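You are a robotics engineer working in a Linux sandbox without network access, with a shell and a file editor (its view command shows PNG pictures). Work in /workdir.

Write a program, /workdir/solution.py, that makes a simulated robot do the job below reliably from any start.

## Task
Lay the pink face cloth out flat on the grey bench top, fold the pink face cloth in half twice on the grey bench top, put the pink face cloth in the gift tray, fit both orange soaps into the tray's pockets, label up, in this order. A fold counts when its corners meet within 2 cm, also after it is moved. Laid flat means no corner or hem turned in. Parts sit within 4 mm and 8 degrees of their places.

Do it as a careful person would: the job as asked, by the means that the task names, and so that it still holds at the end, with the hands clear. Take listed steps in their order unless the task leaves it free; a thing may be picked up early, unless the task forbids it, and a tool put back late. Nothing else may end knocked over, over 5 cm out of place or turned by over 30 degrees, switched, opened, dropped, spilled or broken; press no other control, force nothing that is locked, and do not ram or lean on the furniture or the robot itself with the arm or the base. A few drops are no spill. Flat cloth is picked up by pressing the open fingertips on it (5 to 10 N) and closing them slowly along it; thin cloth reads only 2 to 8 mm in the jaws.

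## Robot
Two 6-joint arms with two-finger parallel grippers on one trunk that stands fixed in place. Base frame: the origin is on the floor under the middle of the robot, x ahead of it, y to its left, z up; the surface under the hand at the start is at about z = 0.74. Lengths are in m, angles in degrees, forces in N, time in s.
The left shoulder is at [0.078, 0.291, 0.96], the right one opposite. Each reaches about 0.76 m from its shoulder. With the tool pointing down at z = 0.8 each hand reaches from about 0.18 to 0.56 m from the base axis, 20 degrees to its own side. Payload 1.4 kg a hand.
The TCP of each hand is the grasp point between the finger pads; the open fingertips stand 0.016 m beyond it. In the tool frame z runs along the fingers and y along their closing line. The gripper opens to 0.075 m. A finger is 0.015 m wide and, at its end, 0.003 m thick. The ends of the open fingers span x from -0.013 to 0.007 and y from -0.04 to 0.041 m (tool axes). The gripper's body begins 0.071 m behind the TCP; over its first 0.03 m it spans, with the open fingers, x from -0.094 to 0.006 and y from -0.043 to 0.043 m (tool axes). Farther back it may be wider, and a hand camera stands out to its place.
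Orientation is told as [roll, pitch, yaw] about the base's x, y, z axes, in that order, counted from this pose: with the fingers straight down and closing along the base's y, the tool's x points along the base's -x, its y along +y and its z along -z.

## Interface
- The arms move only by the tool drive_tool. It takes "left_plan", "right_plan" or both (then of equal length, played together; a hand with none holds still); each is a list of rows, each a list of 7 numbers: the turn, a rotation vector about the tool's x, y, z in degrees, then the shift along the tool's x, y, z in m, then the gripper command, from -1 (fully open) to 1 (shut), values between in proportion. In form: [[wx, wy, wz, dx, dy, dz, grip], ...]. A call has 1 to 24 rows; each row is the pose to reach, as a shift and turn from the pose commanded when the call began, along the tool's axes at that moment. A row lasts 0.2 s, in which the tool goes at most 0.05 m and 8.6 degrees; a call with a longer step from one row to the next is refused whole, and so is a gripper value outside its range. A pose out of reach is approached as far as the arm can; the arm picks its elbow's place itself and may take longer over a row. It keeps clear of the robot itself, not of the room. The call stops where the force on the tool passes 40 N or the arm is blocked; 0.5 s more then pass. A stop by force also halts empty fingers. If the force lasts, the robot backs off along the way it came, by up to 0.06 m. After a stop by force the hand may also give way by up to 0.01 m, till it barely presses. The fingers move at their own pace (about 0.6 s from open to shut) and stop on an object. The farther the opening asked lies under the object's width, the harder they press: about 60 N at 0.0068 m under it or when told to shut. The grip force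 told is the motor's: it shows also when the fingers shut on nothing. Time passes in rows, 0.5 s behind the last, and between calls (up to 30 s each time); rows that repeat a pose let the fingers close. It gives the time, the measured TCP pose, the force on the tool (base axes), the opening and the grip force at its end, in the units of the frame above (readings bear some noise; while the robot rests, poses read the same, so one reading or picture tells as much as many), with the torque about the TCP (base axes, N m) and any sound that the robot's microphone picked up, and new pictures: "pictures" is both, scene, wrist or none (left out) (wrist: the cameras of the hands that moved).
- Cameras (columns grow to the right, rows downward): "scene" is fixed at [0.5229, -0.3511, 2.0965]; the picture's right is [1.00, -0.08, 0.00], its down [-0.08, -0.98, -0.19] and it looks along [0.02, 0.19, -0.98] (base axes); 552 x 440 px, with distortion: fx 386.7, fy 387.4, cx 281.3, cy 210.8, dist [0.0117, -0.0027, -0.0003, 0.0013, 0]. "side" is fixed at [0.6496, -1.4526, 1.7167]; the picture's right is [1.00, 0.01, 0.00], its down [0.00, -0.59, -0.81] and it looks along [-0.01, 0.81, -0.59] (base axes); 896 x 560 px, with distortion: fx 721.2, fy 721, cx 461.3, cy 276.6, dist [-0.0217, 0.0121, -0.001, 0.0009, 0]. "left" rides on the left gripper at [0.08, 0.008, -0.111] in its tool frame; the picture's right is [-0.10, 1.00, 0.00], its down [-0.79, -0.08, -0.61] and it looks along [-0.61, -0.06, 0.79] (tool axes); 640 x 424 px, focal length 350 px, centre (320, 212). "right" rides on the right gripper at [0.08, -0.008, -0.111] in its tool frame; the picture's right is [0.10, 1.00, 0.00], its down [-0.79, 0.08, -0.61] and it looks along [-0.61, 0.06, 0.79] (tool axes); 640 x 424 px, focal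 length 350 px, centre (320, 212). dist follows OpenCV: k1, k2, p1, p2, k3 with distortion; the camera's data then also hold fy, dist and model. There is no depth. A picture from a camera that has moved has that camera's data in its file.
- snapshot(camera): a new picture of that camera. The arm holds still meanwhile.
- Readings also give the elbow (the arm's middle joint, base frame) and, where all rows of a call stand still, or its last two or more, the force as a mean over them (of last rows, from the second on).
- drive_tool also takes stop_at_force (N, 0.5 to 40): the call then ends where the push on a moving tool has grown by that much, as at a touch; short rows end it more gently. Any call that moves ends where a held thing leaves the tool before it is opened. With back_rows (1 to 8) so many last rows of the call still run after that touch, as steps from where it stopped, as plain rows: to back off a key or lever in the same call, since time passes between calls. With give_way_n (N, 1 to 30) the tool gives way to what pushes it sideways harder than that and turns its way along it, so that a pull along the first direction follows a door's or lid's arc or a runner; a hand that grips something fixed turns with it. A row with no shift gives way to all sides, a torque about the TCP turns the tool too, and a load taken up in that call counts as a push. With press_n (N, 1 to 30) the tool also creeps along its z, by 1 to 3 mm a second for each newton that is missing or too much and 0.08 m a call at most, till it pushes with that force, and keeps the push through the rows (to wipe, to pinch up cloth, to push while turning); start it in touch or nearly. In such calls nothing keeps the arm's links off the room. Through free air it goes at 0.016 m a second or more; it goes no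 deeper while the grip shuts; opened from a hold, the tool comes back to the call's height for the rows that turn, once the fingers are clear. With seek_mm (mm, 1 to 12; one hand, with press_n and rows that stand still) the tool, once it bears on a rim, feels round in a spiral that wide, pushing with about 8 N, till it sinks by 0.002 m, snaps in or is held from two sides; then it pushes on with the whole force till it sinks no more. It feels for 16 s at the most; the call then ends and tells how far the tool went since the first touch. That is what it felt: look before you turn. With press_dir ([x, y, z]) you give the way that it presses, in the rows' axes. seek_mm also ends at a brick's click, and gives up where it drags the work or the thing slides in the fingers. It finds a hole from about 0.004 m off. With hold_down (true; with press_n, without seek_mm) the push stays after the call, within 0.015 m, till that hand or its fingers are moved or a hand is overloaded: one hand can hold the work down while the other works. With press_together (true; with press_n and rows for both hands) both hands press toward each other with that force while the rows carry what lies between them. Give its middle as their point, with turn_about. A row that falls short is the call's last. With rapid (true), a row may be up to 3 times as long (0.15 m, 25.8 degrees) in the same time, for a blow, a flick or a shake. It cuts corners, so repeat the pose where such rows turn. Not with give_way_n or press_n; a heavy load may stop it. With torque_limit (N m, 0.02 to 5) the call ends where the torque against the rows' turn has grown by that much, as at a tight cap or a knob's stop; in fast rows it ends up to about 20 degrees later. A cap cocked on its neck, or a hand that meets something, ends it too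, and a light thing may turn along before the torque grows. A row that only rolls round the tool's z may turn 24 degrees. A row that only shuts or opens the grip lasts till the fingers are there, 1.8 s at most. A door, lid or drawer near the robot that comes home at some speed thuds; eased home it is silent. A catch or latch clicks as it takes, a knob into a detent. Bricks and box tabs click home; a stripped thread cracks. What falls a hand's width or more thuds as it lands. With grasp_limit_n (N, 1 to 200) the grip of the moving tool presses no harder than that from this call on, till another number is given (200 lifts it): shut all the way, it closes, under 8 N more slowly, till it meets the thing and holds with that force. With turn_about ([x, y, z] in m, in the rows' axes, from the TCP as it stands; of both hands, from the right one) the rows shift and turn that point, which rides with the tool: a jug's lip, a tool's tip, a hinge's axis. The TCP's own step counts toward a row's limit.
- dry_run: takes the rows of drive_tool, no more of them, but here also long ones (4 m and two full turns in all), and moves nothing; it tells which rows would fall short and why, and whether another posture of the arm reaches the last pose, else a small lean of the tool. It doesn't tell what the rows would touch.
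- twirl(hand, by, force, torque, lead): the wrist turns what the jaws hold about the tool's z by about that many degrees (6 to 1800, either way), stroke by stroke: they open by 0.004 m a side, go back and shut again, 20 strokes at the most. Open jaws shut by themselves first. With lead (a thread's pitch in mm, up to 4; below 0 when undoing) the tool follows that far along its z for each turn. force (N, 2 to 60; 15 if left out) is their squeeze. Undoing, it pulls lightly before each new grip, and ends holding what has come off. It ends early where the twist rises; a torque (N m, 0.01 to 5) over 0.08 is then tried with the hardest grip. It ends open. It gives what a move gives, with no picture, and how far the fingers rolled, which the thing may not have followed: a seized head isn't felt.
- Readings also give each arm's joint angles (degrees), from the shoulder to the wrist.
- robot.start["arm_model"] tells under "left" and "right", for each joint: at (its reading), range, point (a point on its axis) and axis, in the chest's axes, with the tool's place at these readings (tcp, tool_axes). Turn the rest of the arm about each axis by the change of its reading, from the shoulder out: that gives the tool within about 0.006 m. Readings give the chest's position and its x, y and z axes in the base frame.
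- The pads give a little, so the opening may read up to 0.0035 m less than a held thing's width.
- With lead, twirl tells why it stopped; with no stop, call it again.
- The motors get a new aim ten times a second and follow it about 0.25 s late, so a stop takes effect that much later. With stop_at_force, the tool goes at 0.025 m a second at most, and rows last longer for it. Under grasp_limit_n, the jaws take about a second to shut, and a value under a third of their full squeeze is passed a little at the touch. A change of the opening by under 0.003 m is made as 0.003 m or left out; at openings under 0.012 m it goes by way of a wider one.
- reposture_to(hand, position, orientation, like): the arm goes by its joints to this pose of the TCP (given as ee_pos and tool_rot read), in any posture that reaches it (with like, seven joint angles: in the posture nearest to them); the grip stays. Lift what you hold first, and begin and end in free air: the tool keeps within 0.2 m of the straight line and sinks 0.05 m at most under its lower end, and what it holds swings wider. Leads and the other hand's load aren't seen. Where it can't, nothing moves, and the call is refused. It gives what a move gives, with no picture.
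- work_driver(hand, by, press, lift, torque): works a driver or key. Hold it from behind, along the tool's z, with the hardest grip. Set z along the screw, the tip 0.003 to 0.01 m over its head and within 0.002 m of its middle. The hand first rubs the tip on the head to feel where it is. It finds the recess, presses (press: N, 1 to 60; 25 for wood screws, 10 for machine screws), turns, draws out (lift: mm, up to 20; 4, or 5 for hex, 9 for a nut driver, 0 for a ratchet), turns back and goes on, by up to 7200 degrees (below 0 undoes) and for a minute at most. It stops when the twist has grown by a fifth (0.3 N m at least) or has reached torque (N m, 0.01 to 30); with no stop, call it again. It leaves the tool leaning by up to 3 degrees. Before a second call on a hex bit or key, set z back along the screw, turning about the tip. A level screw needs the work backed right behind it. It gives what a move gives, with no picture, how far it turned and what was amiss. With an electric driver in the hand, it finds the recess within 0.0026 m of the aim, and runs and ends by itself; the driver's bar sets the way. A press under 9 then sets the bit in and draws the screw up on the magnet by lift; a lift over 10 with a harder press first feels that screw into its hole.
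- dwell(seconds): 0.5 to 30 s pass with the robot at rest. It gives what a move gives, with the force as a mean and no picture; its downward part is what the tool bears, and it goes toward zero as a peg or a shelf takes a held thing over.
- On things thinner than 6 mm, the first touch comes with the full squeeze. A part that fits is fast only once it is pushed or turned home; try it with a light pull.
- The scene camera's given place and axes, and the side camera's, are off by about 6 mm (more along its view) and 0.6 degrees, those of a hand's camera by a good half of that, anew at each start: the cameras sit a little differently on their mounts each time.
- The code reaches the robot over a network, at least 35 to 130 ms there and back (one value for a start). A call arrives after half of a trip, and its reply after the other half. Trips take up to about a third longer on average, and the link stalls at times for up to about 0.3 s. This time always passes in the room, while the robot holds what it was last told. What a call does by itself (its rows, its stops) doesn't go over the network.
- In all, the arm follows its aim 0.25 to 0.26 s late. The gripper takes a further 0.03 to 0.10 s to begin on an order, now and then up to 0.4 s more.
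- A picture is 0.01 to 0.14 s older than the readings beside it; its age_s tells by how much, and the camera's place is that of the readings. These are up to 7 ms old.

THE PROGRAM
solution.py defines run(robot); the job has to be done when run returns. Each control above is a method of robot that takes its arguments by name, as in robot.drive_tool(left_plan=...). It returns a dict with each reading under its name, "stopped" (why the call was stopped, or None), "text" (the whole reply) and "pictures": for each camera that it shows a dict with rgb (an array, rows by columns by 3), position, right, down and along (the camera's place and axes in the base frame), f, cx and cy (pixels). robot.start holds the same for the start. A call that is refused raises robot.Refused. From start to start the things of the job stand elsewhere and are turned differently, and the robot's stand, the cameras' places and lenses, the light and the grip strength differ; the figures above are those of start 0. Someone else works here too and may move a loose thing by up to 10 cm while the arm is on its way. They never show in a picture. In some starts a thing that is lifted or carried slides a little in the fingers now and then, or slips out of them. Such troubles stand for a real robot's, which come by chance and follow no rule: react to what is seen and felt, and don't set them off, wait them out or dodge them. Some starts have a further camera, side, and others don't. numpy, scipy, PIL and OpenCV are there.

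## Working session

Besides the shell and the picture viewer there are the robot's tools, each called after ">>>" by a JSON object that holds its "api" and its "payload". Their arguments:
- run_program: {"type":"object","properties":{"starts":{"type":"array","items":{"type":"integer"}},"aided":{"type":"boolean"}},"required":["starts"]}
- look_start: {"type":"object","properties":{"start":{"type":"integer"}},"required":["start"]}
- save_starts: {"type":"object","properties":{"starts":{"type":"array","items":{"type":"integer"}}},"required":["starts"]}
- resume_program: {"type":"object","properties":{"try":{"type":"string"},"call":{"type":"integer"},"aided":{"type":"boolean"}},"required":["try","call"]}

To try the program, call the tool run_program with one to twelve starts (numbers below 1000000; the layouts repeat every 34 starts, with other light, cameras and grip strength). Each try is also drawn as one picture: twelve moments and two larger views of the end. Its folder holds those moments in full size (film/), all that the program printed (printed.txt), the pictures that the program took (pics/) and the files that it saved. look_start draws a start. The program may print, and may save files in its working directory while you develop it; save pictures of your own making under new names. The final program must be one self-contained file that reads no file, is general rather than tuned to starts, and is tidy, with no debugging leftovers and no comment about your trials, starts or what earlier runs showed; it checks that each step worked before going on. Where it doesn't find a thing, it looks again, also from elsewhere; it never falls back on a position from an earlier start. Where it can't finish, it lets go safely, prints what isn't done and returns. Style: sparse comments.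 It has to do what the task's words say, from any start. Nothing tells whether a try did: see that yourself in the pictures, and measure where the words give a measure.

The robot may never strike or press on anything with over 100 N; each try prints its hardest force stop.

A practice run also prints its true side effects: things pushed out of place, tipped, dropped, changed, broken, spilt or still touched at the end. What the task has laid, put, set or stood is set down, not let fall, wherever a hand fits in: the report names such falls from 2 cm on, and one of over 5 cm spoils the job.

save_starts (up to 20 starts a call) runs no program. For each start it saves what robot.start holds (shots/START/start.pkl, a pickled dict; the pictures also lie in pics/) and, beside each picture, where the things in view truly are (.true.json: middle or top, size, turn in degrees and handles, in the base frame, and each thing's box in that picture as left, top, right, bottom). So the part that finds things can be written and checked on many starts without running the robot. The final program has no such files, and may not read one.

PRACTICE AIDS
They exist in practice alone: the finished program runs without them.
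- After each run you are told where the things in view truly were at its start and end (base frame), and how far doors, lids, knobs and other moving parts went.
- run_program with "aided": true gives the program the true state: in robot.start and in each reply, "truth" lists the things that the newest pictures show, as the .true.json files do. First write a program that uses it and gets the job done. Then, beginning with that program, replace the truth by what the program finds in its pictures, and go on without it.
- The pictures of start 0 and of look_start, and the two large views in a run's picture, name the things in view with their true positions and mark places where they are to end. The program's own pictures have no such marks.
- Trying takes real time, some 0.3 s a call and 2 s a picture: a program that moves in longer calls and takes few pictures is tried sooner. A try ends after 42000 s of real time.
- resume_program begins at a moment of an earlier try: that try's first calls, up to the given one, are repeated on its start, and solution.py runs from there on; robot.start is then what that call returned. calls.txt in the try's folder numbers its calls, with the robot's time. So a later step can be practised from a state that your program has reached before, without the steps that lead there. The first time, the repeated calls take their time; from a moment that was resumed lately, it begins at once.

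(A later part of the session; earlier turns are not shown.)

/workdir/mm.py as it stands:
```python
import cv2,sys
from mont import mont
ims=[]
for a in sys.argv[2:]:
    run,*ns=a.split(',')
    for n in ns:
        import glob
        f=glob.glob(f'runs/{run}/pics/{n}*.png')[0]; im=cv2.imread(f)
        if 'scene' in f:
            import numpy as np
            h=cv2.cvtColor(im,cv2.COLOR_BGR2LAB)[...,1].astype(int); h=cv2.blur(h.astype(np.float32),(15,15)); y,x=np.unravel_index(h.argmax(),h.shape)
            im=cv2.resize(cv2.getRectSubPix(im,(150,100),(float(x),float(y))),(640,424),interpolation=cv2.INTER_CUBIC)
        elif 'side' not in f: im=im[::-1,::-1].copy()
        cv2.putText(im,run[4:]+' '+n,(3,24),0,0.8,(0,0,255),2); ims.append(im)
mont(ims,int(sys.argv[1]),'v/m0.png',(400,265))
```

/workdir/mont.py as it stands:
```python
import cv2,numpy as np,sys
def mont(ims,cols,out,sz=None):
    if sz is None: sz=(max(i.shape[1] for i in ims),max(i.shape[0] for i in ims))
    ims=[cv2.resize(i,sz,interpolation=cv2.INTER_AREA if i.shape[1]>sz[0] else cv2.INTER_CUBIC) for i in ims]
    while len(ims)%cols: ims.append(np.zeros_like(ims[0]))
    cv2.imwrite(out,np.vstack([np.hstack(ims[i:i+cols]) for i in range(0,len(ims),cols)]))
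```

```bash
cd /workdir && cat src/a_base.py src/c_rig.py
```

```text
"""Spread a face cloth, fold it twice, lay it in the gift tray and seat two soaps."""
import itertools
import math
import re

import cv2
import numpy as np
from scipy.optimize import least_squares
from scipy.spatial.transform import Rotation as Rot

BENCH = 0.74
TIP = 0.016
SPAN = 0.075
CLOTH = 0.265
SIGN = {'left': 1.0, 'right': -1.0}
HANDS = tuple(SIGN)
UP = np.array([0.0, 0.0, 1.0])
DOWN = np.diag([-1.0, 1.0, -1.0])


class Failed(Exception):
    """A step that did not work."""


# ---------------------------------------------------------------- geometry

def norm(v):
    return float(np.linalg.norm(v))


def unit(v):
    return np.asarray(v, float) / max(norm(v), 1e-9)


def bearing(v):
    return math.degrees(math.atan2(v[1], v[0]))


def heading(a):
    return np.array([math.cos(math.radians(a)), math.sin(math.radians(a))])


def left_of(v):
    return np.array([-v[1], v[0]])


def wrap(a, period=360):
    return (a + period / 2) % period - period / 2


def rx(a):
    c, s = math.cos(a), math.sin(a)
    return np.array([[1, 0, 0], [0, c, -s], [0, s, c]])


def ry(a):
    c, s = math.cos(a), math.sin(a)
    return np.array([[c, 0, s], [0, 1, 0], [-s, 0, c]])


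def rz(a):
    c, s = math.cos(a), math.sin(a)
    return np.array([[c, -s, 0], [s, c, 0], [0, 0, 1]])


def turn_of(vector):
    return cv2.Rodrigues(np.asarray(vector, float))[0]


def turn_between(a, b):
    return Rot.from_matrix(a.T @ b).as_rotvec()


def tool(yaw, pitch=0.0, roll=0.0):
    """Fingers down and closing across `yaw`; pitch points them along it, roll to its left."""
    return rz(math.radians(yaw)) @ rx(math.radians(roll)) @ ry(-math.radians(pitch)) @ DOWN


def over(xy, height, R):
    """TCP position that has the fingertips `height` above the bench at xy."""
    return np.array([xy[0], xy[1], BENCH + height]) - TIP * R[:, 2]


def tips(p, R):
    return p + TIP * R[:, 2]


# ---------------------------------------------------------------- arm model

UPPER, FORE, WRIST, BEND = 0.264, 0.2522, 0.0737, math.radians(13.76)
HAND = np.array([0.044, 0.0, 0.1666])
LIMITS = np.radians([[-144, 169], [-84, 114], [38, 171], [-82, 82], [7, 173], [-112, 112]])
STIFFNESS = np.array([80.0, 80.0, 80.0, 10.0, 10.0, 10.0])
FRICTION = np.radians([0.3, 1.2, 0.9, 0.65, 0.4, 0.55])
# Spheres round the gripper, the wrist and the camera: tool x, y, z and radius.
BULK = np.array([[0, 0.03, 0, 0.012], [0, -0.03, 0, 0.012], [-0.02, 0.04, -0.09, 0.022],
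                 [-0.02, -0.04, -0.09, 0.022], [-0.06, 0, -0.095, 0.045],
                 [-0.044, 0, -0.1666, 0.069], [0.09, 0, -0.111, 0.02]])
PLATFORM = np.array([0.175, 0.41, 0.865])


def base_of(hand):
    return np.array([0.06, 0.3 * SIGN[hand], 0.96])


def forward(hand, q):
    """TCP position, orientation and position Jacobian at joint angles q."""
    s = SIGN[hand]
    A = rz(-s * q[0])

    def link(a):
        return A[:, 0] * math.sin(a) + UP * math.cos(a)

    shoulder = base_of(hand) + 0.02 * A[:, 0]
    elbow = shoulder + UPPER * link(q[1])
    knuckle = elbow + FORE * link(q[1] + q[2] - BEND)
    pitch = q[1] + q[2] + q[3]
    wrist = knuckle + WRIST * link(pitch)
    B = A @ ry(pitch - math.pi)
    C = B @ rx(s * (q[4] - math.pi / 2))
    R = C @ rz(s * q[5]) @ DOWN
    p = wrist + R @ HAND
    axes = np.array([-s * UP, A[:, 1], A[:, 1], A[:, 1], s * B[:, 0], s * C[:, 2]])
    points = np.array([base_of(hand), shoulder, elbow, knuckle, wrist, wrist])
    return p, R, np.cross(axes, p - points).T


def inverse(hand, p, R):
    s = SIGN[hand]
    w = p - R @ HAND - base_of(hand)
    azimuth = math.atan2(w[1], w[0])
    M = rz(-azimuth) @ R @ DOWN
    pitch = math.atan2(M[0, 2], M[2, 2]) + math.pi
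    x = math.hypot(w[0], w[1]) - 0.02 - WRIST * math.sin(pitch)
    z = w[2] - WRIST * math.cos(pitch)
    k = (x * x + z * z - UPPER ** 2 - FORE ** 2) / (2 * UPPER * FORE)
    if abs(k) > 1:
        return None
    bend = math.acos(k)
    lift = math.atan2(x, z) - math.atan2(FORE * math.sin(bend), UPPER + FORE * k)
    side = math.asin(-max(-1.0, min(1.0, M[1, 2])))
    return np.array([-s * azimuth, lift, bend + BEND, pitch - lift - bend - BEND,
                     s * side + math.pi / 2, s * math.atan2(M[1, 0], M[1, 1])])


def reaches(hand, p, R):
    q = inverse(hand, p, R)
    if q is None or (q < LIMITS[:, 0]).any() or (q > LIMITS[:, 1]).any():
        return False
    centres = p + BULK[:, :3] @ R.T
    beyond = np.maximum(np.c_[centres[:, 0], abs(centres[:, 1]), centres[:, 2]] - PLATFORM, 0)
    post = np.linalg.norm(centres[:, :2] - base_of(hand)[:2], axis=1) - 0.06
    return bool((np.minimum(np.linalg.norm(beyond, axis=1), post) > BULK[:, 3]).all())


def gap_between(a, b):
    """Free room between two grippers at poses a and b."""
    ca, cb = a[0] + BULK[:, :3] @ a[1].T, b[0] + BULK[:, :3] @ b[1].T
    return float((np.linalg.norm(ca[:, None] - cb, axis=2) - BULK[:, 3, None] - BULK[:, 3]).min())


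def leaning(hand, xy, height, R):
    """The pose nearest to R with the fingertips at a place, leaning as far as the reach needs."""
    out = unit(np.asarray(xy) - base_of(hand)[:2])
    axis = np.array([out[1], -out[0], 0])
    for twist in (0, 10, -10, 20, -20, 35, -35):
        for tilt in [*range(0, 76, 2), *range(-2, -30, -2)]:
            Q = turn_of(axis * math.radians(tilt)) @ rz(math.radians(twist)) @ R
            if reaches(hand, over(xy, height, Q), Q):
                return over(xy, height, Q), Q
    raise Failed(f'the {hand} hand cannot reach [{xy[0]:.2f}, {xy[1]:.2f}]')


def grasps(hand, xy, wanted, slack=0):
    """Ways to set the fingertips down at xy, near one of the (yaw, roll) wanted: (cost, orientation)."""
    found = []
    margin = 0.012 * unit(np.asarray(xy) - base_of(hand)[:2])
    for rank, (yaw, roll) in enumerate(wanted):
        for off in range(-slack, slack + 1, 10 if slack > 20 else 5):
            for pitch in range(-32, 37, 4):
                R = tool(yaw + off, pitch, roll)
                if all(reaches(hand, over(xy + k * margin, z, R), R) for k, z in ((-0.5, -0.02), (1, 0), (1, 0.04))):
                    found.append((abs(off) + 0.7 * abs(pitch) + 12 * rank, R))
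    return sorted(found, key=lambda f: f[0])


def across(direction):
    """Both ways of closing the fingers across a direction."""
    return [(bearing(direction), 0), (bearing(direction) + 180, 0)]


def along(inward, lean):
    """Both ways of closing the fingers along a direction, pointing into it by `lean`."""
    return [(bearing(inward) - 90, lean), (bearing(inward) + 90, -lean)]


def yaw_of(R):
    return bearing(R[:, 1]) - 90


def pitch_of(R):
    return math.degrees(math.asin(R[:2, 2] @ heading(yaw_of(R))))


# ---------------------------------------------------------------- motion

class Arm:
    """What one arm was told, what it is meant to do, and how it lags."""

    def __init__(self, pose, width):
        self.sent = self.goal = pose
        self.width = width
        self.adrift = False
        self.side = np.zeros(6)
        self.lead = np.array([-FRICTION, FRICTION])
        self.mounts = []
        self.grey = None


class Rig:
    """Moves the hands through absolute poses, leading each joint by its friction."""

    def __init__(self, robot):
        self.robot = robot
        self.reply = robot.start
        self.scene = None, None
        self.has_side = 'side' in self.reply.get('pictures', {})
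        self.arms = {h: Arm(self.pose(h), 0.0 if self.squeeze(h) > 3 else self.width(h)) for h in HANDS}
        for hand in HANDS:
            if hand in self.reply.get('pictures', {}):
                self.hand_view(hand)

    def pose(self, hand):
        R = Rot.from_euler('xyz', self.reply[hand + '_tool_rot'], degrees=True).as_matrix() @ DOWN
        return np.array(self.reply[hand + '_ee_pos'], float), R

    def width(self, hand):
        return self.reply[hand + '_width']

    def squeeze(self, hand):
        return self.reply[hand + '_finger_force']

    def aims(self, hand, poses, push):
        arm = self.arms[hand]
        before, aims = inverse(hand, *arm.goal), []
        for p, R, width in poses:
            q = inverse(hand, p, R)
            if q is not None and before is not None:
                arm.side = np.clip(arm.side + (q - before) / math.radians(0.25), -1, 1)
                lead = arm.lead.mean(0) + arm.side * (arm.lead[1] - arm.lead[0]) / 2
                if push:
                    lead = lead - push * forward(hand, q)[2][2] / STIFFNESS
                p, R, _ = forward(hand, q + lead)
            aims.append((p, R, width))
            before = q
        return aims

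    @staticmethod
    def subdivide(starts, paths, step, degrees):
        rows, now = {h: [] for h in paths}, dict(starts)
        for stops in zip(*paths.values()):
            legs, count = {}, 1
            for hand, stop in zip(paths, stops):
                p0, R0, w0 = now[hand]
                now[hand] = p, R, w = [old if new is None else new for old, new in zip(now[hand], stop)]
                legs[hand] = p0, R0, w0, p - p0, turn_between(R0, R), w - w0
                count = max(count, math.ceil(norm(p - p0) / step - 1e-6),
                            math.ceil(math.degrees(norm(legs[hand][4])) / degrees - 1e-6))
            for hand, (p0, R0, w0, dp, dr, dw) in legs.items():
                rows[hand] += [(p0 + f * dp, R0 @ turn_of(f * dr), w0 + f * dw)
                               for f in np.arange(1, count + 1) / count]
        return rows

    def plans(self, rows):
        plans = {}
        for hand, poses in rows.items():
            (p0, R0), before = self.arms[hand].sent, np.zeros(3)
            plan = plans[hand + '_plan'] = []
            for p, R, width in poses:
                turn = np.degrees(turn_between(R0, R))
                before = min((turn, turn - 360 * unit(turn)), key=lambda t: norm(t - before))
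                plan.append(np.r_[before, R0.T @ (p - p0), np.clip(round(1 - 2 * width / SPAN, 4), -1, 1)].tolist())
        return plans

    def feasible(self, rows):
        sparse = {h: r[::-math.ceil(len(r) / 24)][::-1] for h, r in rows.items()}
        text = self.robot.dry_run(**self.plans(sparse))['text']
        if 'fall short' in text: log('  | DRY', text[:200])  #DEV
        return 'fall short' not in text

    def move(self, paths, step=0.03, push=0.0, hold=0, check=False, pictures=None, **options):
        """Play paths of (position, orientation, opening), None keeping a value; True if not cut short."""
        arms = {h: self.arms[h] for h in paths}
        sides = {h: a.side for h, a in arms.items()}
        pace = 3 if options.get('rapid') else 1
        poses = self.subdivide({h: (*a.goal, a.width) for h, a in arms.items()}, paths, step, 7.5 * pace)
        aims = {h: self.aims(h, poses[h], push) for h in arms}
        rows = self.subdivide({h: (*a.sent, a.width) for h, a in arms.items()}, aims, 0.049 * pace, 8.4 * pace)
        if check and not self.feasible(rows):
            for hand, arm in arms.items():
                arm.side = sides[hand]
            return False
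        rows = {h: r + r[-1:] * hold for h, r in rows.items()}
        left = len(next(iter(rows.values())))
        while left:
            done = min(left, 24)
            extra = {'pictures': pictures} if pictures and done == left else {}
            self.reply = self.robot.drive_tool(**self.plans({h: r[:done] for h, r in rows.items()}),
                                               **options, **extra)
            dev_reply(self.reply)  #DEV
            short = re.findall(r'out of reach.*?row (\d+).*?short by ([\d.]+) m', self.reply['text'])
            if short:
                done = min(int(row) for row, _ in short)
            for hand, arm in arms.items():
                *arm.sent, arm.width = rows[hand][done - 1]
                arm.adrift |= bool(short)
            if self.reply['stopped'] or any(float(by) > 0.003 for _, by in short):
                for hand, arm in arms.items():
                    arm.goal, arm.side = self.pose(hand), np.zeros(6)
                    if self.reply['stopped']:
                        arm.sent = arm.goal
                return False
            rows, left = {h: r[done:] for h, r in rows.items()}, left - done
        for hand, arm in arms.items():
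            arm.goal = poses[hand][-1][:2]
        return True

    def stay(self, hands, rows=1, **options):
        return self.move({h: [(None, None, None)] * rows for h in hands}, **options)

    def grip(self, hands, width, **options):
        return self.move({h: [(None, None, width)] for h in hands}, **options)

    def travel(self, goals, width=None, then=None, **options):
        """Go to poses through free air along the joints' own arcs, and on through `then`."""
        paths = {}
        for hand, goal in goals.items():
            q0, q1 = inverse(hand, *self.arms[hand].goal), inverse(hand, *goal)
            paths[hand] = [(*goal, width)] if q0 is None else (q0, q1)
        count = 1
        for hand, ends in paths.items():
            if len(ends) == 2:
                (p0, R0), (p1, R1) = self.arms[hand].goal, goals[hand]
                count = max(count, math.ceil(norm(p1 - p0) / 0.037),
                            math.ceil(math.degrees(norm(turn_between(R0, R1))) / 7))
        for hand, ends in paths.items():
            if len(ends) == 2:
                floor = min(self.arms[hand].goal[0][2], goals[hand][0][2])
                steps = [forward(hand, ends[0] + (ends[1] - ends[0]) * k / count)[:2] for k in range(1, count + 1)]
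                paths[hand] = [(np.r_[p[:2], max(p[2], floor)], R, width) for p, R in steps]
            else:
                paths[hand] = ends * count
            paths[hand] += then[hand] if then else []
        return self.move(paths, step=0.044, check=True, **options)

    def settle(self, hands, within=0.002, tries=3, **options):
        """Work off what the joints' friction has left of the error."""
        for _ in range(tries):
            astray = []
            for hand in hands:
                arm, now = self.arms[hand], self.pose(hand)
                if norm(now[0] - arm.goal[0]) < within and norm(turn_between(now[1], arm.goal[1])) < 0.02:
                    continue
                wanted, reached = inverse(hand, *arm.goal), inverse(hand, *now)
                if wanted is None or reached is None:
                    continue
                astray.append(hand)
                for j, error in enumerate(wanted - reached):
                    if abs(error) > math.radians(0.07):
                        if abs(arm.side[j]) > 0.9:
                            arm.lead[int(arm.side[j] > 0), j] += 0.9 * error
                        arm.side[j] = math.copysign(1, error)
                arm.lead = np.clip(arm.lead, np.array([-FRICTION, FRICTION]) - 0.025,
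                                   np.array([-FRICTION, FRICTION]) + 0.025)
            if not astray:
                break
            self.stay(hands, 2, **options)

    def rise(self, hands, height, width=None):
        """Straight up until the fingertips are that high."""
        paths = {}
        for hand in hands:
            p, R = self.arms[hand].goal
            end = tips(p, R)
            if end[2] < BENCH + height - 0.002:
                paths[hand] = [(*leaning(hand, end[:2], height, R), width)]
        return self.move(paths) if paths else True

    def park(self, hands=HANDS):
        """Out of the way at the sides, with open fingers."""
        goals = {}
        for hand in hands:
            R = tool(55 * SIGN[hand])
            goal = over((0.21, 0.53 * SIGN[hand]), 0.17, R), R
            if norm(self.arms[hand].goal[0] - goal[0]) > 0.01:
                goals[hand] = goal
        self.rise(goals, 0.1)
        if goals and not self.travel(goals, SPAN):
            for hand in goals:
                self.arms[hand].adrift = True
        for hand, (p, R) in goals.items():
            arm = self.arms[hand]
            if arm.adrift:
                rpy = Rot.from_matrix(R @ DOWN).as_euler('xyz', degrees=True)
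                try:
                    self.reply = self.robot.reposture_to(hand=hand, position=p.tolist(), orientation=rpy.tolist())
                except self.robot.Refused:
                    continue
                dev_show(self, hand, 'reposture')  #DEV
                arm.sent = arm.goal = self.pose(hand) if self.reply['stopped'] else (p, R)
                arm.side, arm.adrift = np.zeros(6), False

    def hand_view(self, hand):
        """The hand camera's picture in the last reply, placed by the fingertips that it shows."""
        if hand not in self.reply.get('pictures', {}):
            self.stay([hand], pictures='wrist')
        arm, view = self.arms[hand], View(self.reply['pictures'][hand])
        p, R = self.pose(hand)
        if self.width(hand) > 0.035 and self.squeeze(hand) < 2:
            error = view.mount_error(p, R, self.width(hand))
            if error is not None:
                arm.mounts.append(error)
        if arm.mounts:
            view.at = view.at + R @ np.median(arm.mounts, 0)
        view.hide_gripper(p, R, self.width(hand))
        view.balance()
        return view

    def fixed_view(self, camera='scene'):
        reply = self.robot.snapshot(camera=camera)
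        dev_reply(reply)  #DEV
        view = View(reply['pictures'][camera])
        ahead = [[0.3, -0.3, BENCH], [0.75, -0.3, BENCH], [0.75, 0.35, BENCH], [0.3, 0.35, BENCH]]
        region = cv2.fillConvexPoly(np.zeros_like(view.seen), view.pixels(ahead).astype(np.int32), 1)
        view.balance(region > 0)
        return view

    def outlooks(self):
        """Views of the bench: the scene camera's first, then those from elsewhere."""
        self.park()
        if self.scene[0] is not self.reply:
            self.scene = self.reply, self.fixed_view()
        yield self.scene[1]
        yield self.fixed_view()
        if self.has_side:
            yield self.fixed_view('side')
        for y in (0.25, 0.0):
            for hand in HANDS:
                R = tool(0, 55)
                if self.travel({hand: leaning(hand, (0.4, y * SIGN[hand]), 0.4, R)}, hold=1, pictures='wrist'):
                    view = self.hand_view(hand)
                    self.park()
                    yield view

    def search(self, finder, what):
        for view in self.outlooks():
            found = finder(view)
            if found:
                return found
        raise Failed(f'{what} is not to be seen')
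```

```bash
cd /workdir && cat src/b_vision.py src/z_dev.py
```

```text
# ---------------------------------------------------------------- pictures

# Corners of a finger in the tool frame, y counted outward from its pad.
FINGER = np.array([[0.008, 0, 0.016], [0.008, 0.003, 0.016], [-0.013, 0, 0.016], [-0.013, 0.003, 0.016],
                   [0.007, 0.025, -0.05], [0.007, -0.001, -0.05], [-0.05, -0.001, -0.05],
                   [-0.04, 0.028, -0.05], [0.007, 0.025, -0.075]])
HOUSING = np.array([[x, y, z] for x in (0.006, -0.09) for y in (-0.046, 0.046) for z in (-0.056, -0.1)])


class View:
    """A picture with its camera, and its colours as measured against the grey bench."""

    def __init__(self, picture):
        self.rgb = np.asarray(picture['rgb'], np.float32)
        self.at = np.array(picture['position'], float)
        u, _, vt = np.linalg.svd([picture['right'], picture['down'], picture['along']])
        self.axes = u @ vt
        self.K = np.array([[picture['f'], 0, picture['cx']],
                           [0, picture.get('fy') or picture['f'], picture['cy']], [0, 0, 1.0]])
        self.dist = np.array(np.zeros(5) if picture.get('dist') is None else picture['dist'], float)
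        self.seen = np.ones(self.rgb.shape[:2], np.uint8)
        self.grey = None

    def pixels(self, points):
        c = (np.asarray(points, float) - self.at) @ self.axes.T
        depth = np.maximum(c[..., 2], 1e-3)
        x, y = c[..., 0] / depth, c[..., 1] / depth
        k1, k2, p1, p2, k3 = self.dist
        r2 = np.minimum(x * x + y * y, 2.0)
        g = 1 + r2 * (k1 + r2 * (k2 + r2 * k3))
        x, y = x * g + 2 * p1 * x * y + p2 * (r2 + 2 * x * x), y * g + p1 * (r2 + 2 * y * y) + 2 * p2 * x * y
        return np.stack([self.K[0, 0] * x + self.K[0, 2], self.K[1, 1] * y + self.K[1, 2]], -1)

    def hide(self, points):
        hull = cv2.convexHull(self.pixels(points).astype(np.int32))
        cv2.fillConvexPoly(self.seen, hull, 0)
        cv2.polylines(self.seen, [hull], True, 0, 4)

    def hide_gripper(self, p, R, width):
        for part in [HOUSING] + [(FINGER + [0, width / 2, 0]) * [1, s, 1] for s in (1, -1)]:
            self.hide(p + part @ R.T)

    def hide_pink(self):
        r, g, b = cv2.split(cv2.blur(self.rgb, (5, 5)) / self.grey)
        pink = (r > 1.1 * g) & (g - b < 0.03 * g + 0.4 * (r - g))
        pink = cv2.morphologyEx(pink.astype(np.uint8), cv2.MORPH_OPEN, np.ones((7, 7), np.uint8))
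        self.seen[cv2.dilate(pink, np.ones((9, 9), np.uint8)) > 0] = 0

    def mount_error(self, p, R, width):
        """How far the camera sits from its given place, in tool axes, going by the fingertips."""
        ends = p + np.array([[0.007, s * (width / 2 + 0.0016), TIP] for s in (1, -1)]) @ R.T
        grey = cv2.GaussianBlur(self.rgb.mean(2), (0, 0), 0.8)
        found = []
        for u, v in self.pixels(ends).astype(int):
            window = grey[v - 30:v + 40, u - 32:u + 33]
            dark, bright = np.percentile(window, (4, 60))
            labels = cv2.connectedComponents((window < (dark + bright) / 2).astype(np.uint8))[1]
            rows, columns = np.nonzero(labels == np.bincount(labels[-1], minlength=2)[1:].argmax() + 1)
            if bright < 1.6 * dark or not len(rows) or rows.min() < 3:
                return None
            end = columns[rows < rows.min() + 3]
            if np.ptp(end) > 14:
                return None
            found.append([u - 32 + end.mean(), v - 30 + rows.min() - 0.5])
        fit = least_squares(lambda d: (self.pixels(ends - R @ d) - found).ravel(), np.zeros(3), x_scale=0.001)
        return fit.x if abs(fit.fun).max() < 4 and norm(fit.x) < 0.015 else None

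    def balance(self, region=None):
        """Take the commonest nearly colourless tone as the bench's grey."""
        rgb = cv2.blur(self.rgb, (5, 5))
        use = (self.seen > 0) if region is None else region
        px = rgb[use & (rgb.max(2) < 250) & (rgb.min(2) > 45)][::3]
        ab = np.log(px[:, [0, 2]] / px[:, 1:2])
        plain = (ab[:, 0] < 0.12) & (abs(ab[:, 1] + 0.03) < 0.18) & (ab[:, 0] > -0.22)
        self.grey = np.median(px[plain], 0) if plain.sum() > 200 else np.full(3, 160.0)


class Patch:
    """A view redrawn from straight above on a level plane; columns run along x, rows along y."""

    def __init__(self, view, low, high, res, z=BENCH + 0.003):
        self.low, self.res = np.array(low, float), res
        xs, ys = np.meshgrid(np.arange(low[0], high[0], res), np.arange(low[1], high[1], res))
        uv = view.pixels(np.stack([xs, ys, np.full_like(xs, z)], -1)).astype(np.float32)
        rgb = cv2.remap(view.rgb, uv, None, cv2.INTER_LINEAR, borderMode=cv2.BORDER_REPLICATE)
        self.seen = cv2.remap(view.seen, uv, None, cv2.INTER_NEAREST) > 0
        self.xy = np.stack([xs, ys], -1)
        rgb = cv2.GaussianBlur(rgb, (0, 0), 0.8)
        self.glare = rgb[..., 0] > 249
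        rgb = rgb * (view.grey[1] / view.grey)
        self.light = rgb[..., 1] / view.grey[1]
        self.red = (rgb[..., 0] - rgb[..., 1]) / (rgb[..., 1] + 12)
        self.yellow = (rgb[..., 1] - rgb[..., 2]) / (rgb[..., 1] + 12)
        self.rgb = rgb  #DEV

    def place(self, px):
        return self.low + np.asarray(px, float) * self.res

    def pink(self):
        level = np.where(self.yellow < 0.03 + 0.4 * self.red, self.red, 0).astype(np.float32)
        size = int(0.03 / self.res) | 1
        smooth = cv2.blur(level, (size // 5 | 1, size // 5 | 1))
        peak = cv2.dilate(smooth, np.ones((size, size), np.uint8))
        # The cloth is the first thing to be overexposed, and then loses its colour.
        mask = (level > np.clip(0.5 * peak, 0.06, 0.17)) | (self.glare & (self.yellow < 0.09))
        mask &= self.seen & (self.light > 0.2)
        return cv2.morphologyEx(mask.astype(np.uint8), cv2.MORPH_OPEN, np.ones((3, 3), np.uint8))

    def wood(self):
        return ramp(self.yellow, 0.08, 0.18) * ramp(self.red, -0.08, -0.02) * self.seen

    def mean_over(self, level, yaw, *boxes):
        """At each place, the mean level in boxes (x, y, half length, half width) turned by yaw."""
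        half = int(max(math.hypot(abs(x) + a, abs(y) + b) for x, y, a, b in boxes) / self.res) + 2
        xy = np.stack(np.meshgrid(*[np.arange(-half, half + 1) * self.res] * 2), -1)
        u, v = xy @ heading(yaw), xy @ heading(yaw + 90)
        kernel = sum(np.clip(0.5 + np.minimum(a - abs(u - x), b - abs(v - y)) / self.res, 0, 1)
                     for x, y, a, b in boxes)
        return cv2.filter2D(level.astype(np.float32), -1, kernel / kernel.sum(), borderType=cv2.BORDER_CONSTANT)


def ramp(level, start, end):
    return np.clip((level - start) / (end - start), 0, 1)


def fit_line(points):
    middle = points.mean(0)
    return middle, np.linalg.svd(points - middle, full_matrices=False)[2][0]


def crossing(a, b):
    return a[0] + a[1] * np.linalg.solve(np.c_[a[1], -b[1]], b[0] - a[0])[0]


class Corner:
    def __init__(self, index, xy, inward, angle):
        self.index, self.xy, self.inward, self.angle = index, xy, inward, angle


class Outline:
    """The cloth's silhouette: points 2 mm apart, anticlockwise, and its corners."""

    STEP = 0.002

    def __init__(self, points):
        if cv2.contourArea(points.astype(np.float32), True) < 0:
            points = points[::-1]
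        points = sum(np.roll(points, k, 0) for k in range(-2, 3)) / 5
        ring = np.vstack([points, points[:1]])
        run = np.r_[0, np.cumsum(np.linalg.norm(np.diff(ring, axis=0), axis=1))]
        at = np.arange(0, run[-1], self.STEP)
        self.points = np.c_[np.interp(at, run, ring[:, 0]), np.interp(at, run, ring[:, 1])]
        m = cv2.moments((self.points * 1000).astype(np.float32))
        self.area = m['m00'] / 1e6
        self.centre = np.array([m['m10'], m['m01']]) / m['m00'] / 1000
        self.corners = self.find_corners()

    def stretch(self, a, b):
        return self.points[np.arange(a, b + 1) % len(self.points)]

    def find_corners(self):
        pts = self.points
        ahead = np.roll(pts, -14, 0) - np.roll(pts, -3, 0)
        behind = np.roll(pts, 3, 0) - np.roll(pts, 14, 0)
        bend = wrap(np.degrees(np.arctan2(ahead[:, 1], ahead[:, 0]) - np.arctan2(behind[:, 1], behind[:, 0])))
        bend = sum(np.roll(bend, k) for k in range(-3, 4)) / 7
        peak = np.max([np.roll(bend, k) for k in range(-12, 13)], 0)
        corners = []
        for i in np.flatnonzero((bend >= peak) & (bend > 38)):
            inward = unit(unit(ahead[i]) - unit(behind[i]))
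            near = self.stretch(i - 6, i + 6)
            k = int(np.argmin(near @ inward))
            corners.append(Corner(i + k - 6, near[k], inward, 180 - bend[i]))
        return corners

    def between(self, a, b):
        return self.stretch(a.index, a.index + (b.index - a.index) % len(self.points))

    def bulge(self, a, b):
        """How far the outline strays from the straight line from corner a on to corner b."""
        return float(abs((self.between(a, b) - a.xy) @ left_of(unit(b.xy - a.xy))).max())

    def quad(self):
        """The four crossings of the sides of the enclosing rectangle, each side fitted by itself."""
        box = cv2.boxPoints(cv2.minAreaRect((self.points * 1000).astype(np.float32))) / 1000
        if cv2.contourArea(box.astype(np.float32), True) < 0:
            box = box[::-1]
        ends = [int(np.argmin(np.linalg.norm(self.points - c, axis=1))) for c in box]
        lines = []
        for a, b in zip(ends, ends[1:] + ends[:1]):
            side = self.stretch(a, a + (b - a) % len(self.points))
            lines.append(fit_line(side[len(side) // 10:len(side) - len(side) // 10]))
        return np.array([crossing(lines[i - 1], lines[i]) for i in range(4)])

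    def is_like(self, other):
        return np.linalg.norm(self.points[::5, None] - other.points, axis=2).min(1).mean() < 0.005

    def is_flat(self):
        if self.area < 0.955 * CLOTH ** 2:
            return False
        quad = self.quad()
        sides = np.linalg.norm(quad - np.roll(quad, 1, 0), axis=1)
        cut = max(np.linalg.norm(self.points - c, axis=1).min() for c in quad)
        return sides.min() > 0.955 * CLOTH and cut < 0.011

    def is_folded(self, length, width):
        """Whether it is about a rectangle of these shares of the cloth's side."""
        if not -0.04 < self.area / CLOTH ** 2 - length * width < 0.075:
            return False
        quad = self.quad()
        sides = np.sort(np.linalg.norm(quad - np.roll(quad, 1, 0), axis=1))
        return abs(sides - 0.01 - CLOTH * np.repeat([width, length], 2)).max() < 0.035


def find_cloth(view):
    patch = Patch(view, (0.05, -0.85), (1.0, 0.95), 0.0015)
    mask = cv2.morphologyEx(patch.pink(), cv2.MORPH_CLOSE, np.ones((3, 3), np.uint8))
    contours = cv2.findContours(mask, cv2.RETR_EXTERNAL, cv2.CHAIN_APPROX_NONE)[0]
    best, most = None, 0.03
    for contour in contours:
        if 0.006 < cv2.contourArea(contour) * patch.res ** 2 < 1.4 * CLOTH ** 2:
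            inside = cv2.drawContours(np.zeros_like(mask), [contour], 0, 1, -1) > 0
            pinkness = np.percentile(patch.red[inside] - patch.yellow[inside], 80)
            if pinkness > most:
                best, most = contour, pinkness
    return None if best is None else Outline(patch.place(best[:, 0]))


def match_outline(view, points, xy, radius, search, z):
    """Where a hand camera sees the stretch of the outline round xy: the shift, or None."""
    res, half = 0.001, 1.5 * radius + search
    patch = Patch(view, xy - half, xy + half, res, BENCH + z)
    sample = np.where(patch.seen, 2.0 * patch.pink() - 1, 0)
    pad = int(search / res)
    drawn = np.zeros(np.add(sample.shape, 2 * pad), np.uint8)
    cv2.fillPoly(drawn, [np.round(((points - patch.low) / res + pad) * 8).astype(np.int32)], 1, shift=3)
    drawn = 2 * drawn.astype(np.float32) - 1
    shifts = (pad - np.stack(np.meshgrid(np.arange(2 * pad + 1), np.arange(2 * pad + 1)), -1)) * res
    shift = np.zeros(2)
    for spread in (max(radius, 0.8 * search), radius, radius):
        weight = np.exp(-((patch.xy - xy - shift) ** 2).sum(-1) / (2 * spread ** 2)) * patch.seen
        if (weight * (sample > 0)).sum() < 0.03 * weight.sum():
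            return None
        score = cv2.matchTemplate(drawn, (sample * weight / weight.sum()).astype(np.float32), cv2.TM_CCORR)
        best = np.unravel_index(np.argmax(score - 0.015 * (shifts ** 2).sum(-1) / search ** 2), score.shape)
        shift = shifts[best]
    DBG['match'] = round(float(score[best]), 2)  #DEV
    return shift if score[best] > 0.7 and abs(shift).max() < search else None


def span_of(view, xy, way, out, heights):
    """The length of a fold's lower part from its free end to its crease, along the side near xy; or None."""
    span = 0.0
    for ahead, z in zip((way, -way), heights):
        patch = Patch(view, xy - 0.17, xy + 0.17, 0.0008, BENCH + z)
        mask = cv2.morphologyEx(patch.pink(), cv2.MORPH_CLOSE, np.ones((5, 5), np.uint8))
        contours = cv2.findContours(mask, cv2.RETR_EXTERNAL, cv2.CHAIN_APPROX_NONE)[0]
        if not contours:
            return None
        x, y = np.array([ahead, out]) @ (patch.place(max(contours, key=cv2.contourArea)[:, 0]) - xy).T
        end = abs(y - 0.015) < 0.05
        end &= x > x[end].max(initial=0) - 0.02
        depth = y[end].max(initial=0) - y
        lane = end & (depth > 0.025) & (depth < 0.06)
        if not lane.any():
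            return None
        span += np.median(x[lane])
    return span
import time, traceback
np.set_printoptions(precision=3, suppress=True, linewidth=220)
LOG = open('log.txt', 'w'); T0 = time.time(); TRUTH = {}; NOW = [0]; VAR = {}
def log(*a): print(*a, file=LOG, flush=True)
def dev_reply(r):
    NOW[0] = r.get('time_s', NOW[0])
    soaps = []
    for t in r.get('truth') or []:
        TRUTH[t['name']] = t
        if 'guest soap' in t['name']: soaps.append(t)
    if soaps: TRUTH['soaps'] = soaps
    extra = [l for l in r['text'].split('\n') if l.startswith(('stopped', 'left hand', 'right hand', 'sound', 'heard'))]
    if extra: log('  |', str(extra)[:230])
def dev_show(rig, hands, tag):
    for h in ([hands] if isinstance(hands, str) else hands):
        p, R = rig.pose(h); L = rig.reply
        log(f"  {tag:7s} t={L['time_s']:.0f} {h[0]} p={p} e={((p - rig.arms[h].goal[0]) * 1000).round(1)} rot={np.round(L[h + '_tool_rot'])} F={np.round(L.get(h + '_mean force', L[h + '_wrist_force']))} w={L[h + '_width']} ff={L[h + '_finger_force']}")
def dev_side(rig):
    try: dev_reply(rig.robot.snapshot(camera='side'))
    except Exception: pass
def dev_outline(o):
    c = TRUTH.get('pink face cloth'); s = ''
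    if c:
        oc = np.array(c['own_corners']); s = f"open={c['lies_open']} top={c['top_z']} oc={oc.round(3).tolist()}"
    log(f"LOOK t={NOW[0]:.0f}/{time.time() - T0:.0f} area={o.area / CLOTH ** 2:.2f} angles={[round(k.angle) for k in o.corners]} {s}")
def dev_gaps(tag, u, v):
    c = TRUTH.get('pink face cloth')
    if not c: return
    oc = np.array(c['own_corners']); B = np.array([u, v])
    log('GAPS', tag, ' '.join(f"{i}-{j}:{((B @ (oc[i, :2] - oc[j, :2])) * 1000).round().astype(int).tolist()}" for i, j in ((1, 0), (2, 3), (0, 3), (1, 2))), 'z', ((oc[:, 2] - BENCH) * 1000).round().astype(int).tolist(), 'max', round(1000 * max(norm(a[:2] - b[:2]) for a in oc for b in oc)))
def which(robot):
    k = np.array(robot.start['pictures']['scene']['position'])
    return min(KEYS, key=lambda i: np.linalg.norm(KEYS[i] - k))

def dev_pose(pose): return f"{(pose[0] * 1000).round(1)} {Rot.from_matrix(pose[1]).as_euler('xyz', degrees=True).round(1)}".replace('  ', ' ')
def dev_misfit():
    t = TRUTH.get('wooden gift tray')
    if not t: return ''
    tray = level_pose(t['centre'], 0.772, t['yaw'])
    fits = [(misfit(level_pose(s['centre'], s['centre'][2], s['yaw']), tray, k), s['tilt']) for s in TRUTH.get('soaps', []) for k in (0, 1)]
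    return ' '.join(f"true {(f[0][0] * 1000).round(1)} {f[0][1]:.0f} {f[1]}" for f in fits if norm(f[0][0][:2]) < 0.04) + f" tray {t['centre'][:2]} {t['yaw']}"

def dev_resync(rig):
    for h in HANDS:
        R = tool(55 * SIGN[h]); p = over((0.21, 0.53 * SIGN[h]), 0.17, R)
        rig.reply = rig.robot.reposture_to(hand=h, position=p.tolist(), orientation=Rot.from_matrix(R @ DOWN).as_euler('xyz', degrees=True).tolist())
        rig.arms[h].sent = rig.arms[h].goal = (p, R)
def true_pairs(u, v):
    """fold 1: {hand: top - bottom}"""
    oc = np.array(TRUTH['pink face cloth']['own_corners']); k = np.argsort(-oc[:, :2] @ v); out = {}
    for h, pair in zip(HANDS, (k[:2], k[2:])):
        b, t = pair[np.argsort(oc[pair, 2])]; out[h] = (t, b)
    return out
def dev_state(tag, u, v):
    c = TRUTH['pink face cloth']; oc = np.array(c['own_corners']); B = np.array([u, v]); P = VAR.get('pairs')
    if not P: return
    r = lambda a: np.round(np.asarray(a) * 1000).astype(int).tolist()
    A, Bq, C, D = P['right'][1], P['right'][0], P['left'][0], P['left'][1]
    d = lambda i, j: r(B @ (oc[i, :2] - oc[j, :2]))
    far = norm(oc[A, :2] - oc[D, :2]) > 0.15
    log('ST', tag, f"B-A{d(Bq, A)} C-D{d(C, D)}" if far else f"B{d(Bq, A)} C{d(C, A)} D{d(D, A)} max={round(1000 * max(norm(a[:2] - b[:2]) for a in oc for b in oc))}",
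        'z', r(oc[[A, Bq, C, D], 2] - BENCH), 'A', r(B @ oc[A, :2]), *(['D', r(B @ oc[D, :2])] if far else []), 'top', r(c['top_z'] - BENCH), f't={NOW[0]:.0f}')
    SHOTS.append((NOW[0], tag, oc[[A, Bq, C, D]].tolist())); __import__('json').dump(SHOTS, open('shots.json', 'w'))
SHOTS = []
dev_gaps = dev_state
def dev_track(tag, job, u, v):
    """own corners (ordered as at the flat look) and fingertips, in u, v"""
    oc = np.array(TRUTH['pink face cloth']['own_corners'])[VAR['order']]; B = np.array([u, v])
    r = lambda a: np.round(np.asarray(a) * 1000).astype(int).tolist()
    f = lambda p: r(np.r_[B @ p[:2], p[2] - BENCH])
    log('TR', tag, 'L tip', f(tips(*job.rig.pose('left'))), 'C', f(oc[0]), 'D', f(oc[3]), 'sh', r(B @ job.shift['left']), '| R tip', f(tips(*job.rig.pose('right'))), 'B', f(oc[1]), 'A', f(oc[2]), 'sh', r(B @ job.shift['right']), 'top', r(TRUTH['pink face cloth']['top_z'] - BENCH))
def dev_order(quad):
    oc = np.array(TRUTH['pink face cloth']['own_corners'])[:, :2]
    VAR['order'] = k = [int(np.argmin(np.linalg.norm((oc - oc.mean(0)) - (q - quad.mean(0)), axis=1))) for q in quad]
    VAR['pairs'] = dict(left=(k[0], k[3]), right=(k[1], k[2]))
def dev_bite(job, spots, u, v):
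    job.rig.stay(HANDS, pictures='wrist'); dev_reply(job.rig.robot.snapshot(camera='scene')); dev_track('pinch', job, u, v)
    oc = np.array(TRUTH['pink face cloth']['own_corners'])[VAR['order']]
    log('BITE', *[f"{h[0]} gauged {(s.at - s.mark) @ u * 1000:.0f} true {265 - (oc[j, :2] - oc[i, :2]) @ u * 1000:.0f}" for (h, s), (i, j) in zip(spots.items(), ((0, 3), (1, 2)))])
def dev_view(job, tag, hand, xy, way):
    P = VAR['pairs']; oc = np.array(TRUTH['pink face cloth']['own_corners'])[[P['right'][1], P['right'][0], P['left'][0], P['left'][1]]]
    rig = job.rig; pic = dict(rig.reply['pictures'][hand]); pic['rgb'] = np.asarray(pic['rgb'], np.uint8)
    __import__('pickle').dump(dict(pic=pic, pose=rig.pose(hand), hand=hand, xy=xy + job.shift[hand], way=way, oc=oc, mounts=rig.arms[hand].mounts, floor=job.floor[hand]), open(f'view_{tag}_{NOW[0]:.0f}.pkl', 'wb'))
    log('  view', tag, hand)

def dev_tray(job, o):
    w = job.spine; c = points_of(job.tray, BED)[:2]; rel = (o.points - c) @ np.array([w, left_of(w)]).T
    log('BED along', (rel[:, 0].min() * 1000).round(), (rel[:, 0].max() * 1000).round(), 'across', (rel[:, 1].min() * 1000).round(), (rel[:, 1].max() * 1000).round(), 'area', round(o.area / CLOTH ** 2, 3), 'overhang', round(job.overhang(o.points), 3), 'tray', job.tray[0][:2].round(3))
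def quiet(f):
    def g(*a, **k):
        try: return f(*a, **k)
        except (KeyError, TypeError): return None
    return g
dev_state, dev_track, dev_order, dev_misfit = map(quiet, (dev_state, dev_track, dev_order, dev_misfit))
def dev_crease(job, quad, u, v, turns):
    if not VAR.get('crease'): return
    rig, keep, out = job.rig, dict(job.shift), []
    for corner, s, R in ((quad[1], 1, turns[1]), (quad[0], -1, turns[0])):
        spot = Spot(corner + s * 0.04 * v + 0.035 * u, corner + s * 0.035 * v, R)
        above = lambda z: job.paths({'left': [spot.stop(0.053, z)]})
        rig.travel({'left': above(0.07)['left'][0][:2]}, 0.053, then=above(0.035), hold=1)
        rig.settle(['left'], 0.003, 2); rig.stay(['left'], pictures='wrist')
        c = job.sight('left', quad, spot.mark, 0.03, z=0.011)
        out += [np.array([u, v]) @ (job.shift['left'] - keep['left']) * 1000 if c is not None else None]
        job.shift = dict(keep); rig.rise(['left'], 0.07)
    log('CREASE', out)

def dev_phase(job, tag, layers):
    if VAR.get('phase') and layers == 1 and 'uv' in VAR:
        job.rig.stay(HANDS, pictures='wrist'); dev_track(tag, job, *VAR['uv']); dev_show(job.rig, HANDS, tag)
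```

```bash
cd /workdir && for s in 230 232 237 239 228; do echo $s; ls runs/076_start$s/pics | grep -E 'scene.png' | head -40| cut -c1-4 | tr '\n' ' '; echo; done; python3 mm.py 4 076_start230,168_scene,192_left,208_left,221_scene,225_right,234_right,240_scene,252_scene
```

```text
230
000_ 003_ 022_ 042_ 062_ 083_ 117_ 168_ 221_ 240_ 252_ 275_ 292_ 309_ 326_ 342_ 359_ 377_ 398_ 416_ 433_ 451_ 467_ 483_ 502_ 519_ 536_ 554_ 571_ 588_ 605_ 621_ 637_ 654_ 671_ 687_ 703_ 720_ 737_ 753_ 
232
000_ 003_ 023_ 042_ 069_ 096_ 144_ 195_ 216_ 229_ 244_ 369_ 469_ 588_ 664_ 
237
000_ 003_ 023_ 050_ 107_ 163_ 184_ 197_ 219_ 237_ 255_ 272_ 289_ 307_ 327_ 343_ 360_ 378_ 395_ 413_ 431_ 449_ 465_ 481_ 497_ 513_ 535_ 559_ 606_ 654_ 674_ 686_ 726_ 
239
000_ 003_ 024_ 044_ 094_ 1028 1079 1098 1110 1131 1147 1163 1179 1195 1211 1229 1248 1265 1282 1299 1319 1335 1352 1370 1388 1405 1422 1439 1460 1482 149_ 1527 1576 1595 1607 1636 203_ 225_ 238_ 260_ 
228
000_ 003_ 023_ 043_ 067_ 091_ 110_ 128_ 148_ 173_ 197_ 243_ 293_ 317_ 329_ 357_ 
```

View /workdir/v/m0.png

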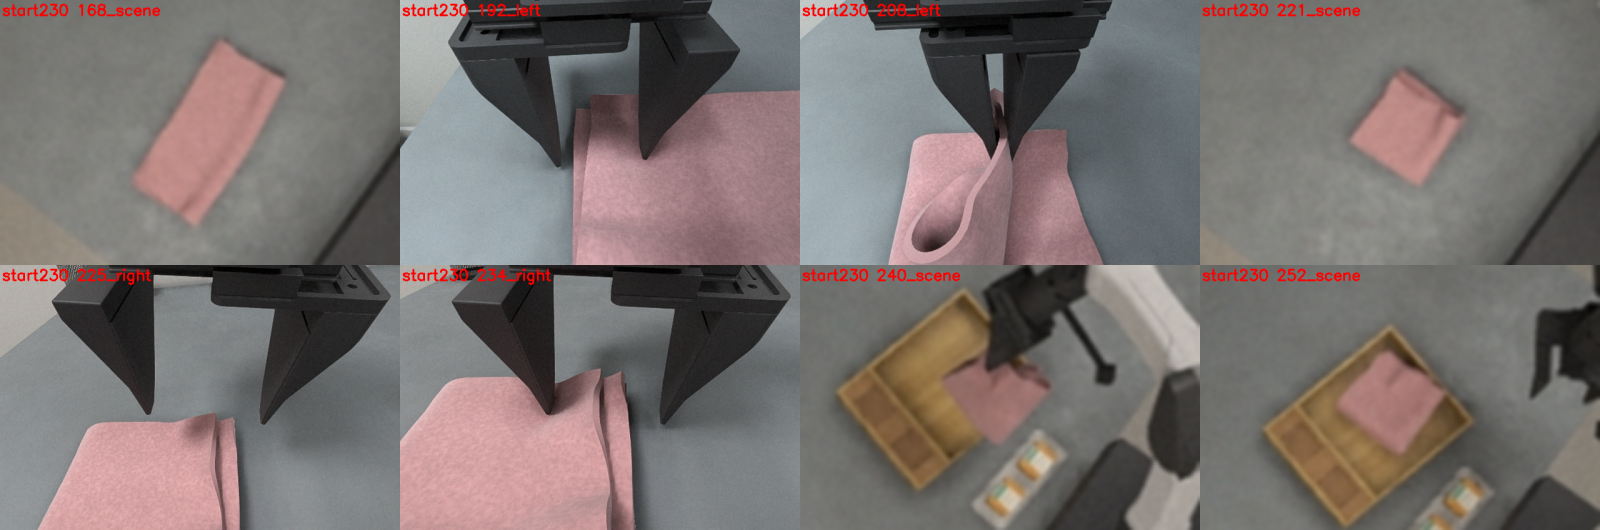

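```bash
cd /workdir && python3 mm.py 4 076_start232,195_scene,216_scene,229_scene,244_scene 076_start237,163_scene,184_scene,197_scene,219_scene 076_start239,203_scene,225_scene,238_scene,260_scene 076_start228,293_scene,317_scene,329_scene,357_scene
```

```text
(no output)
```

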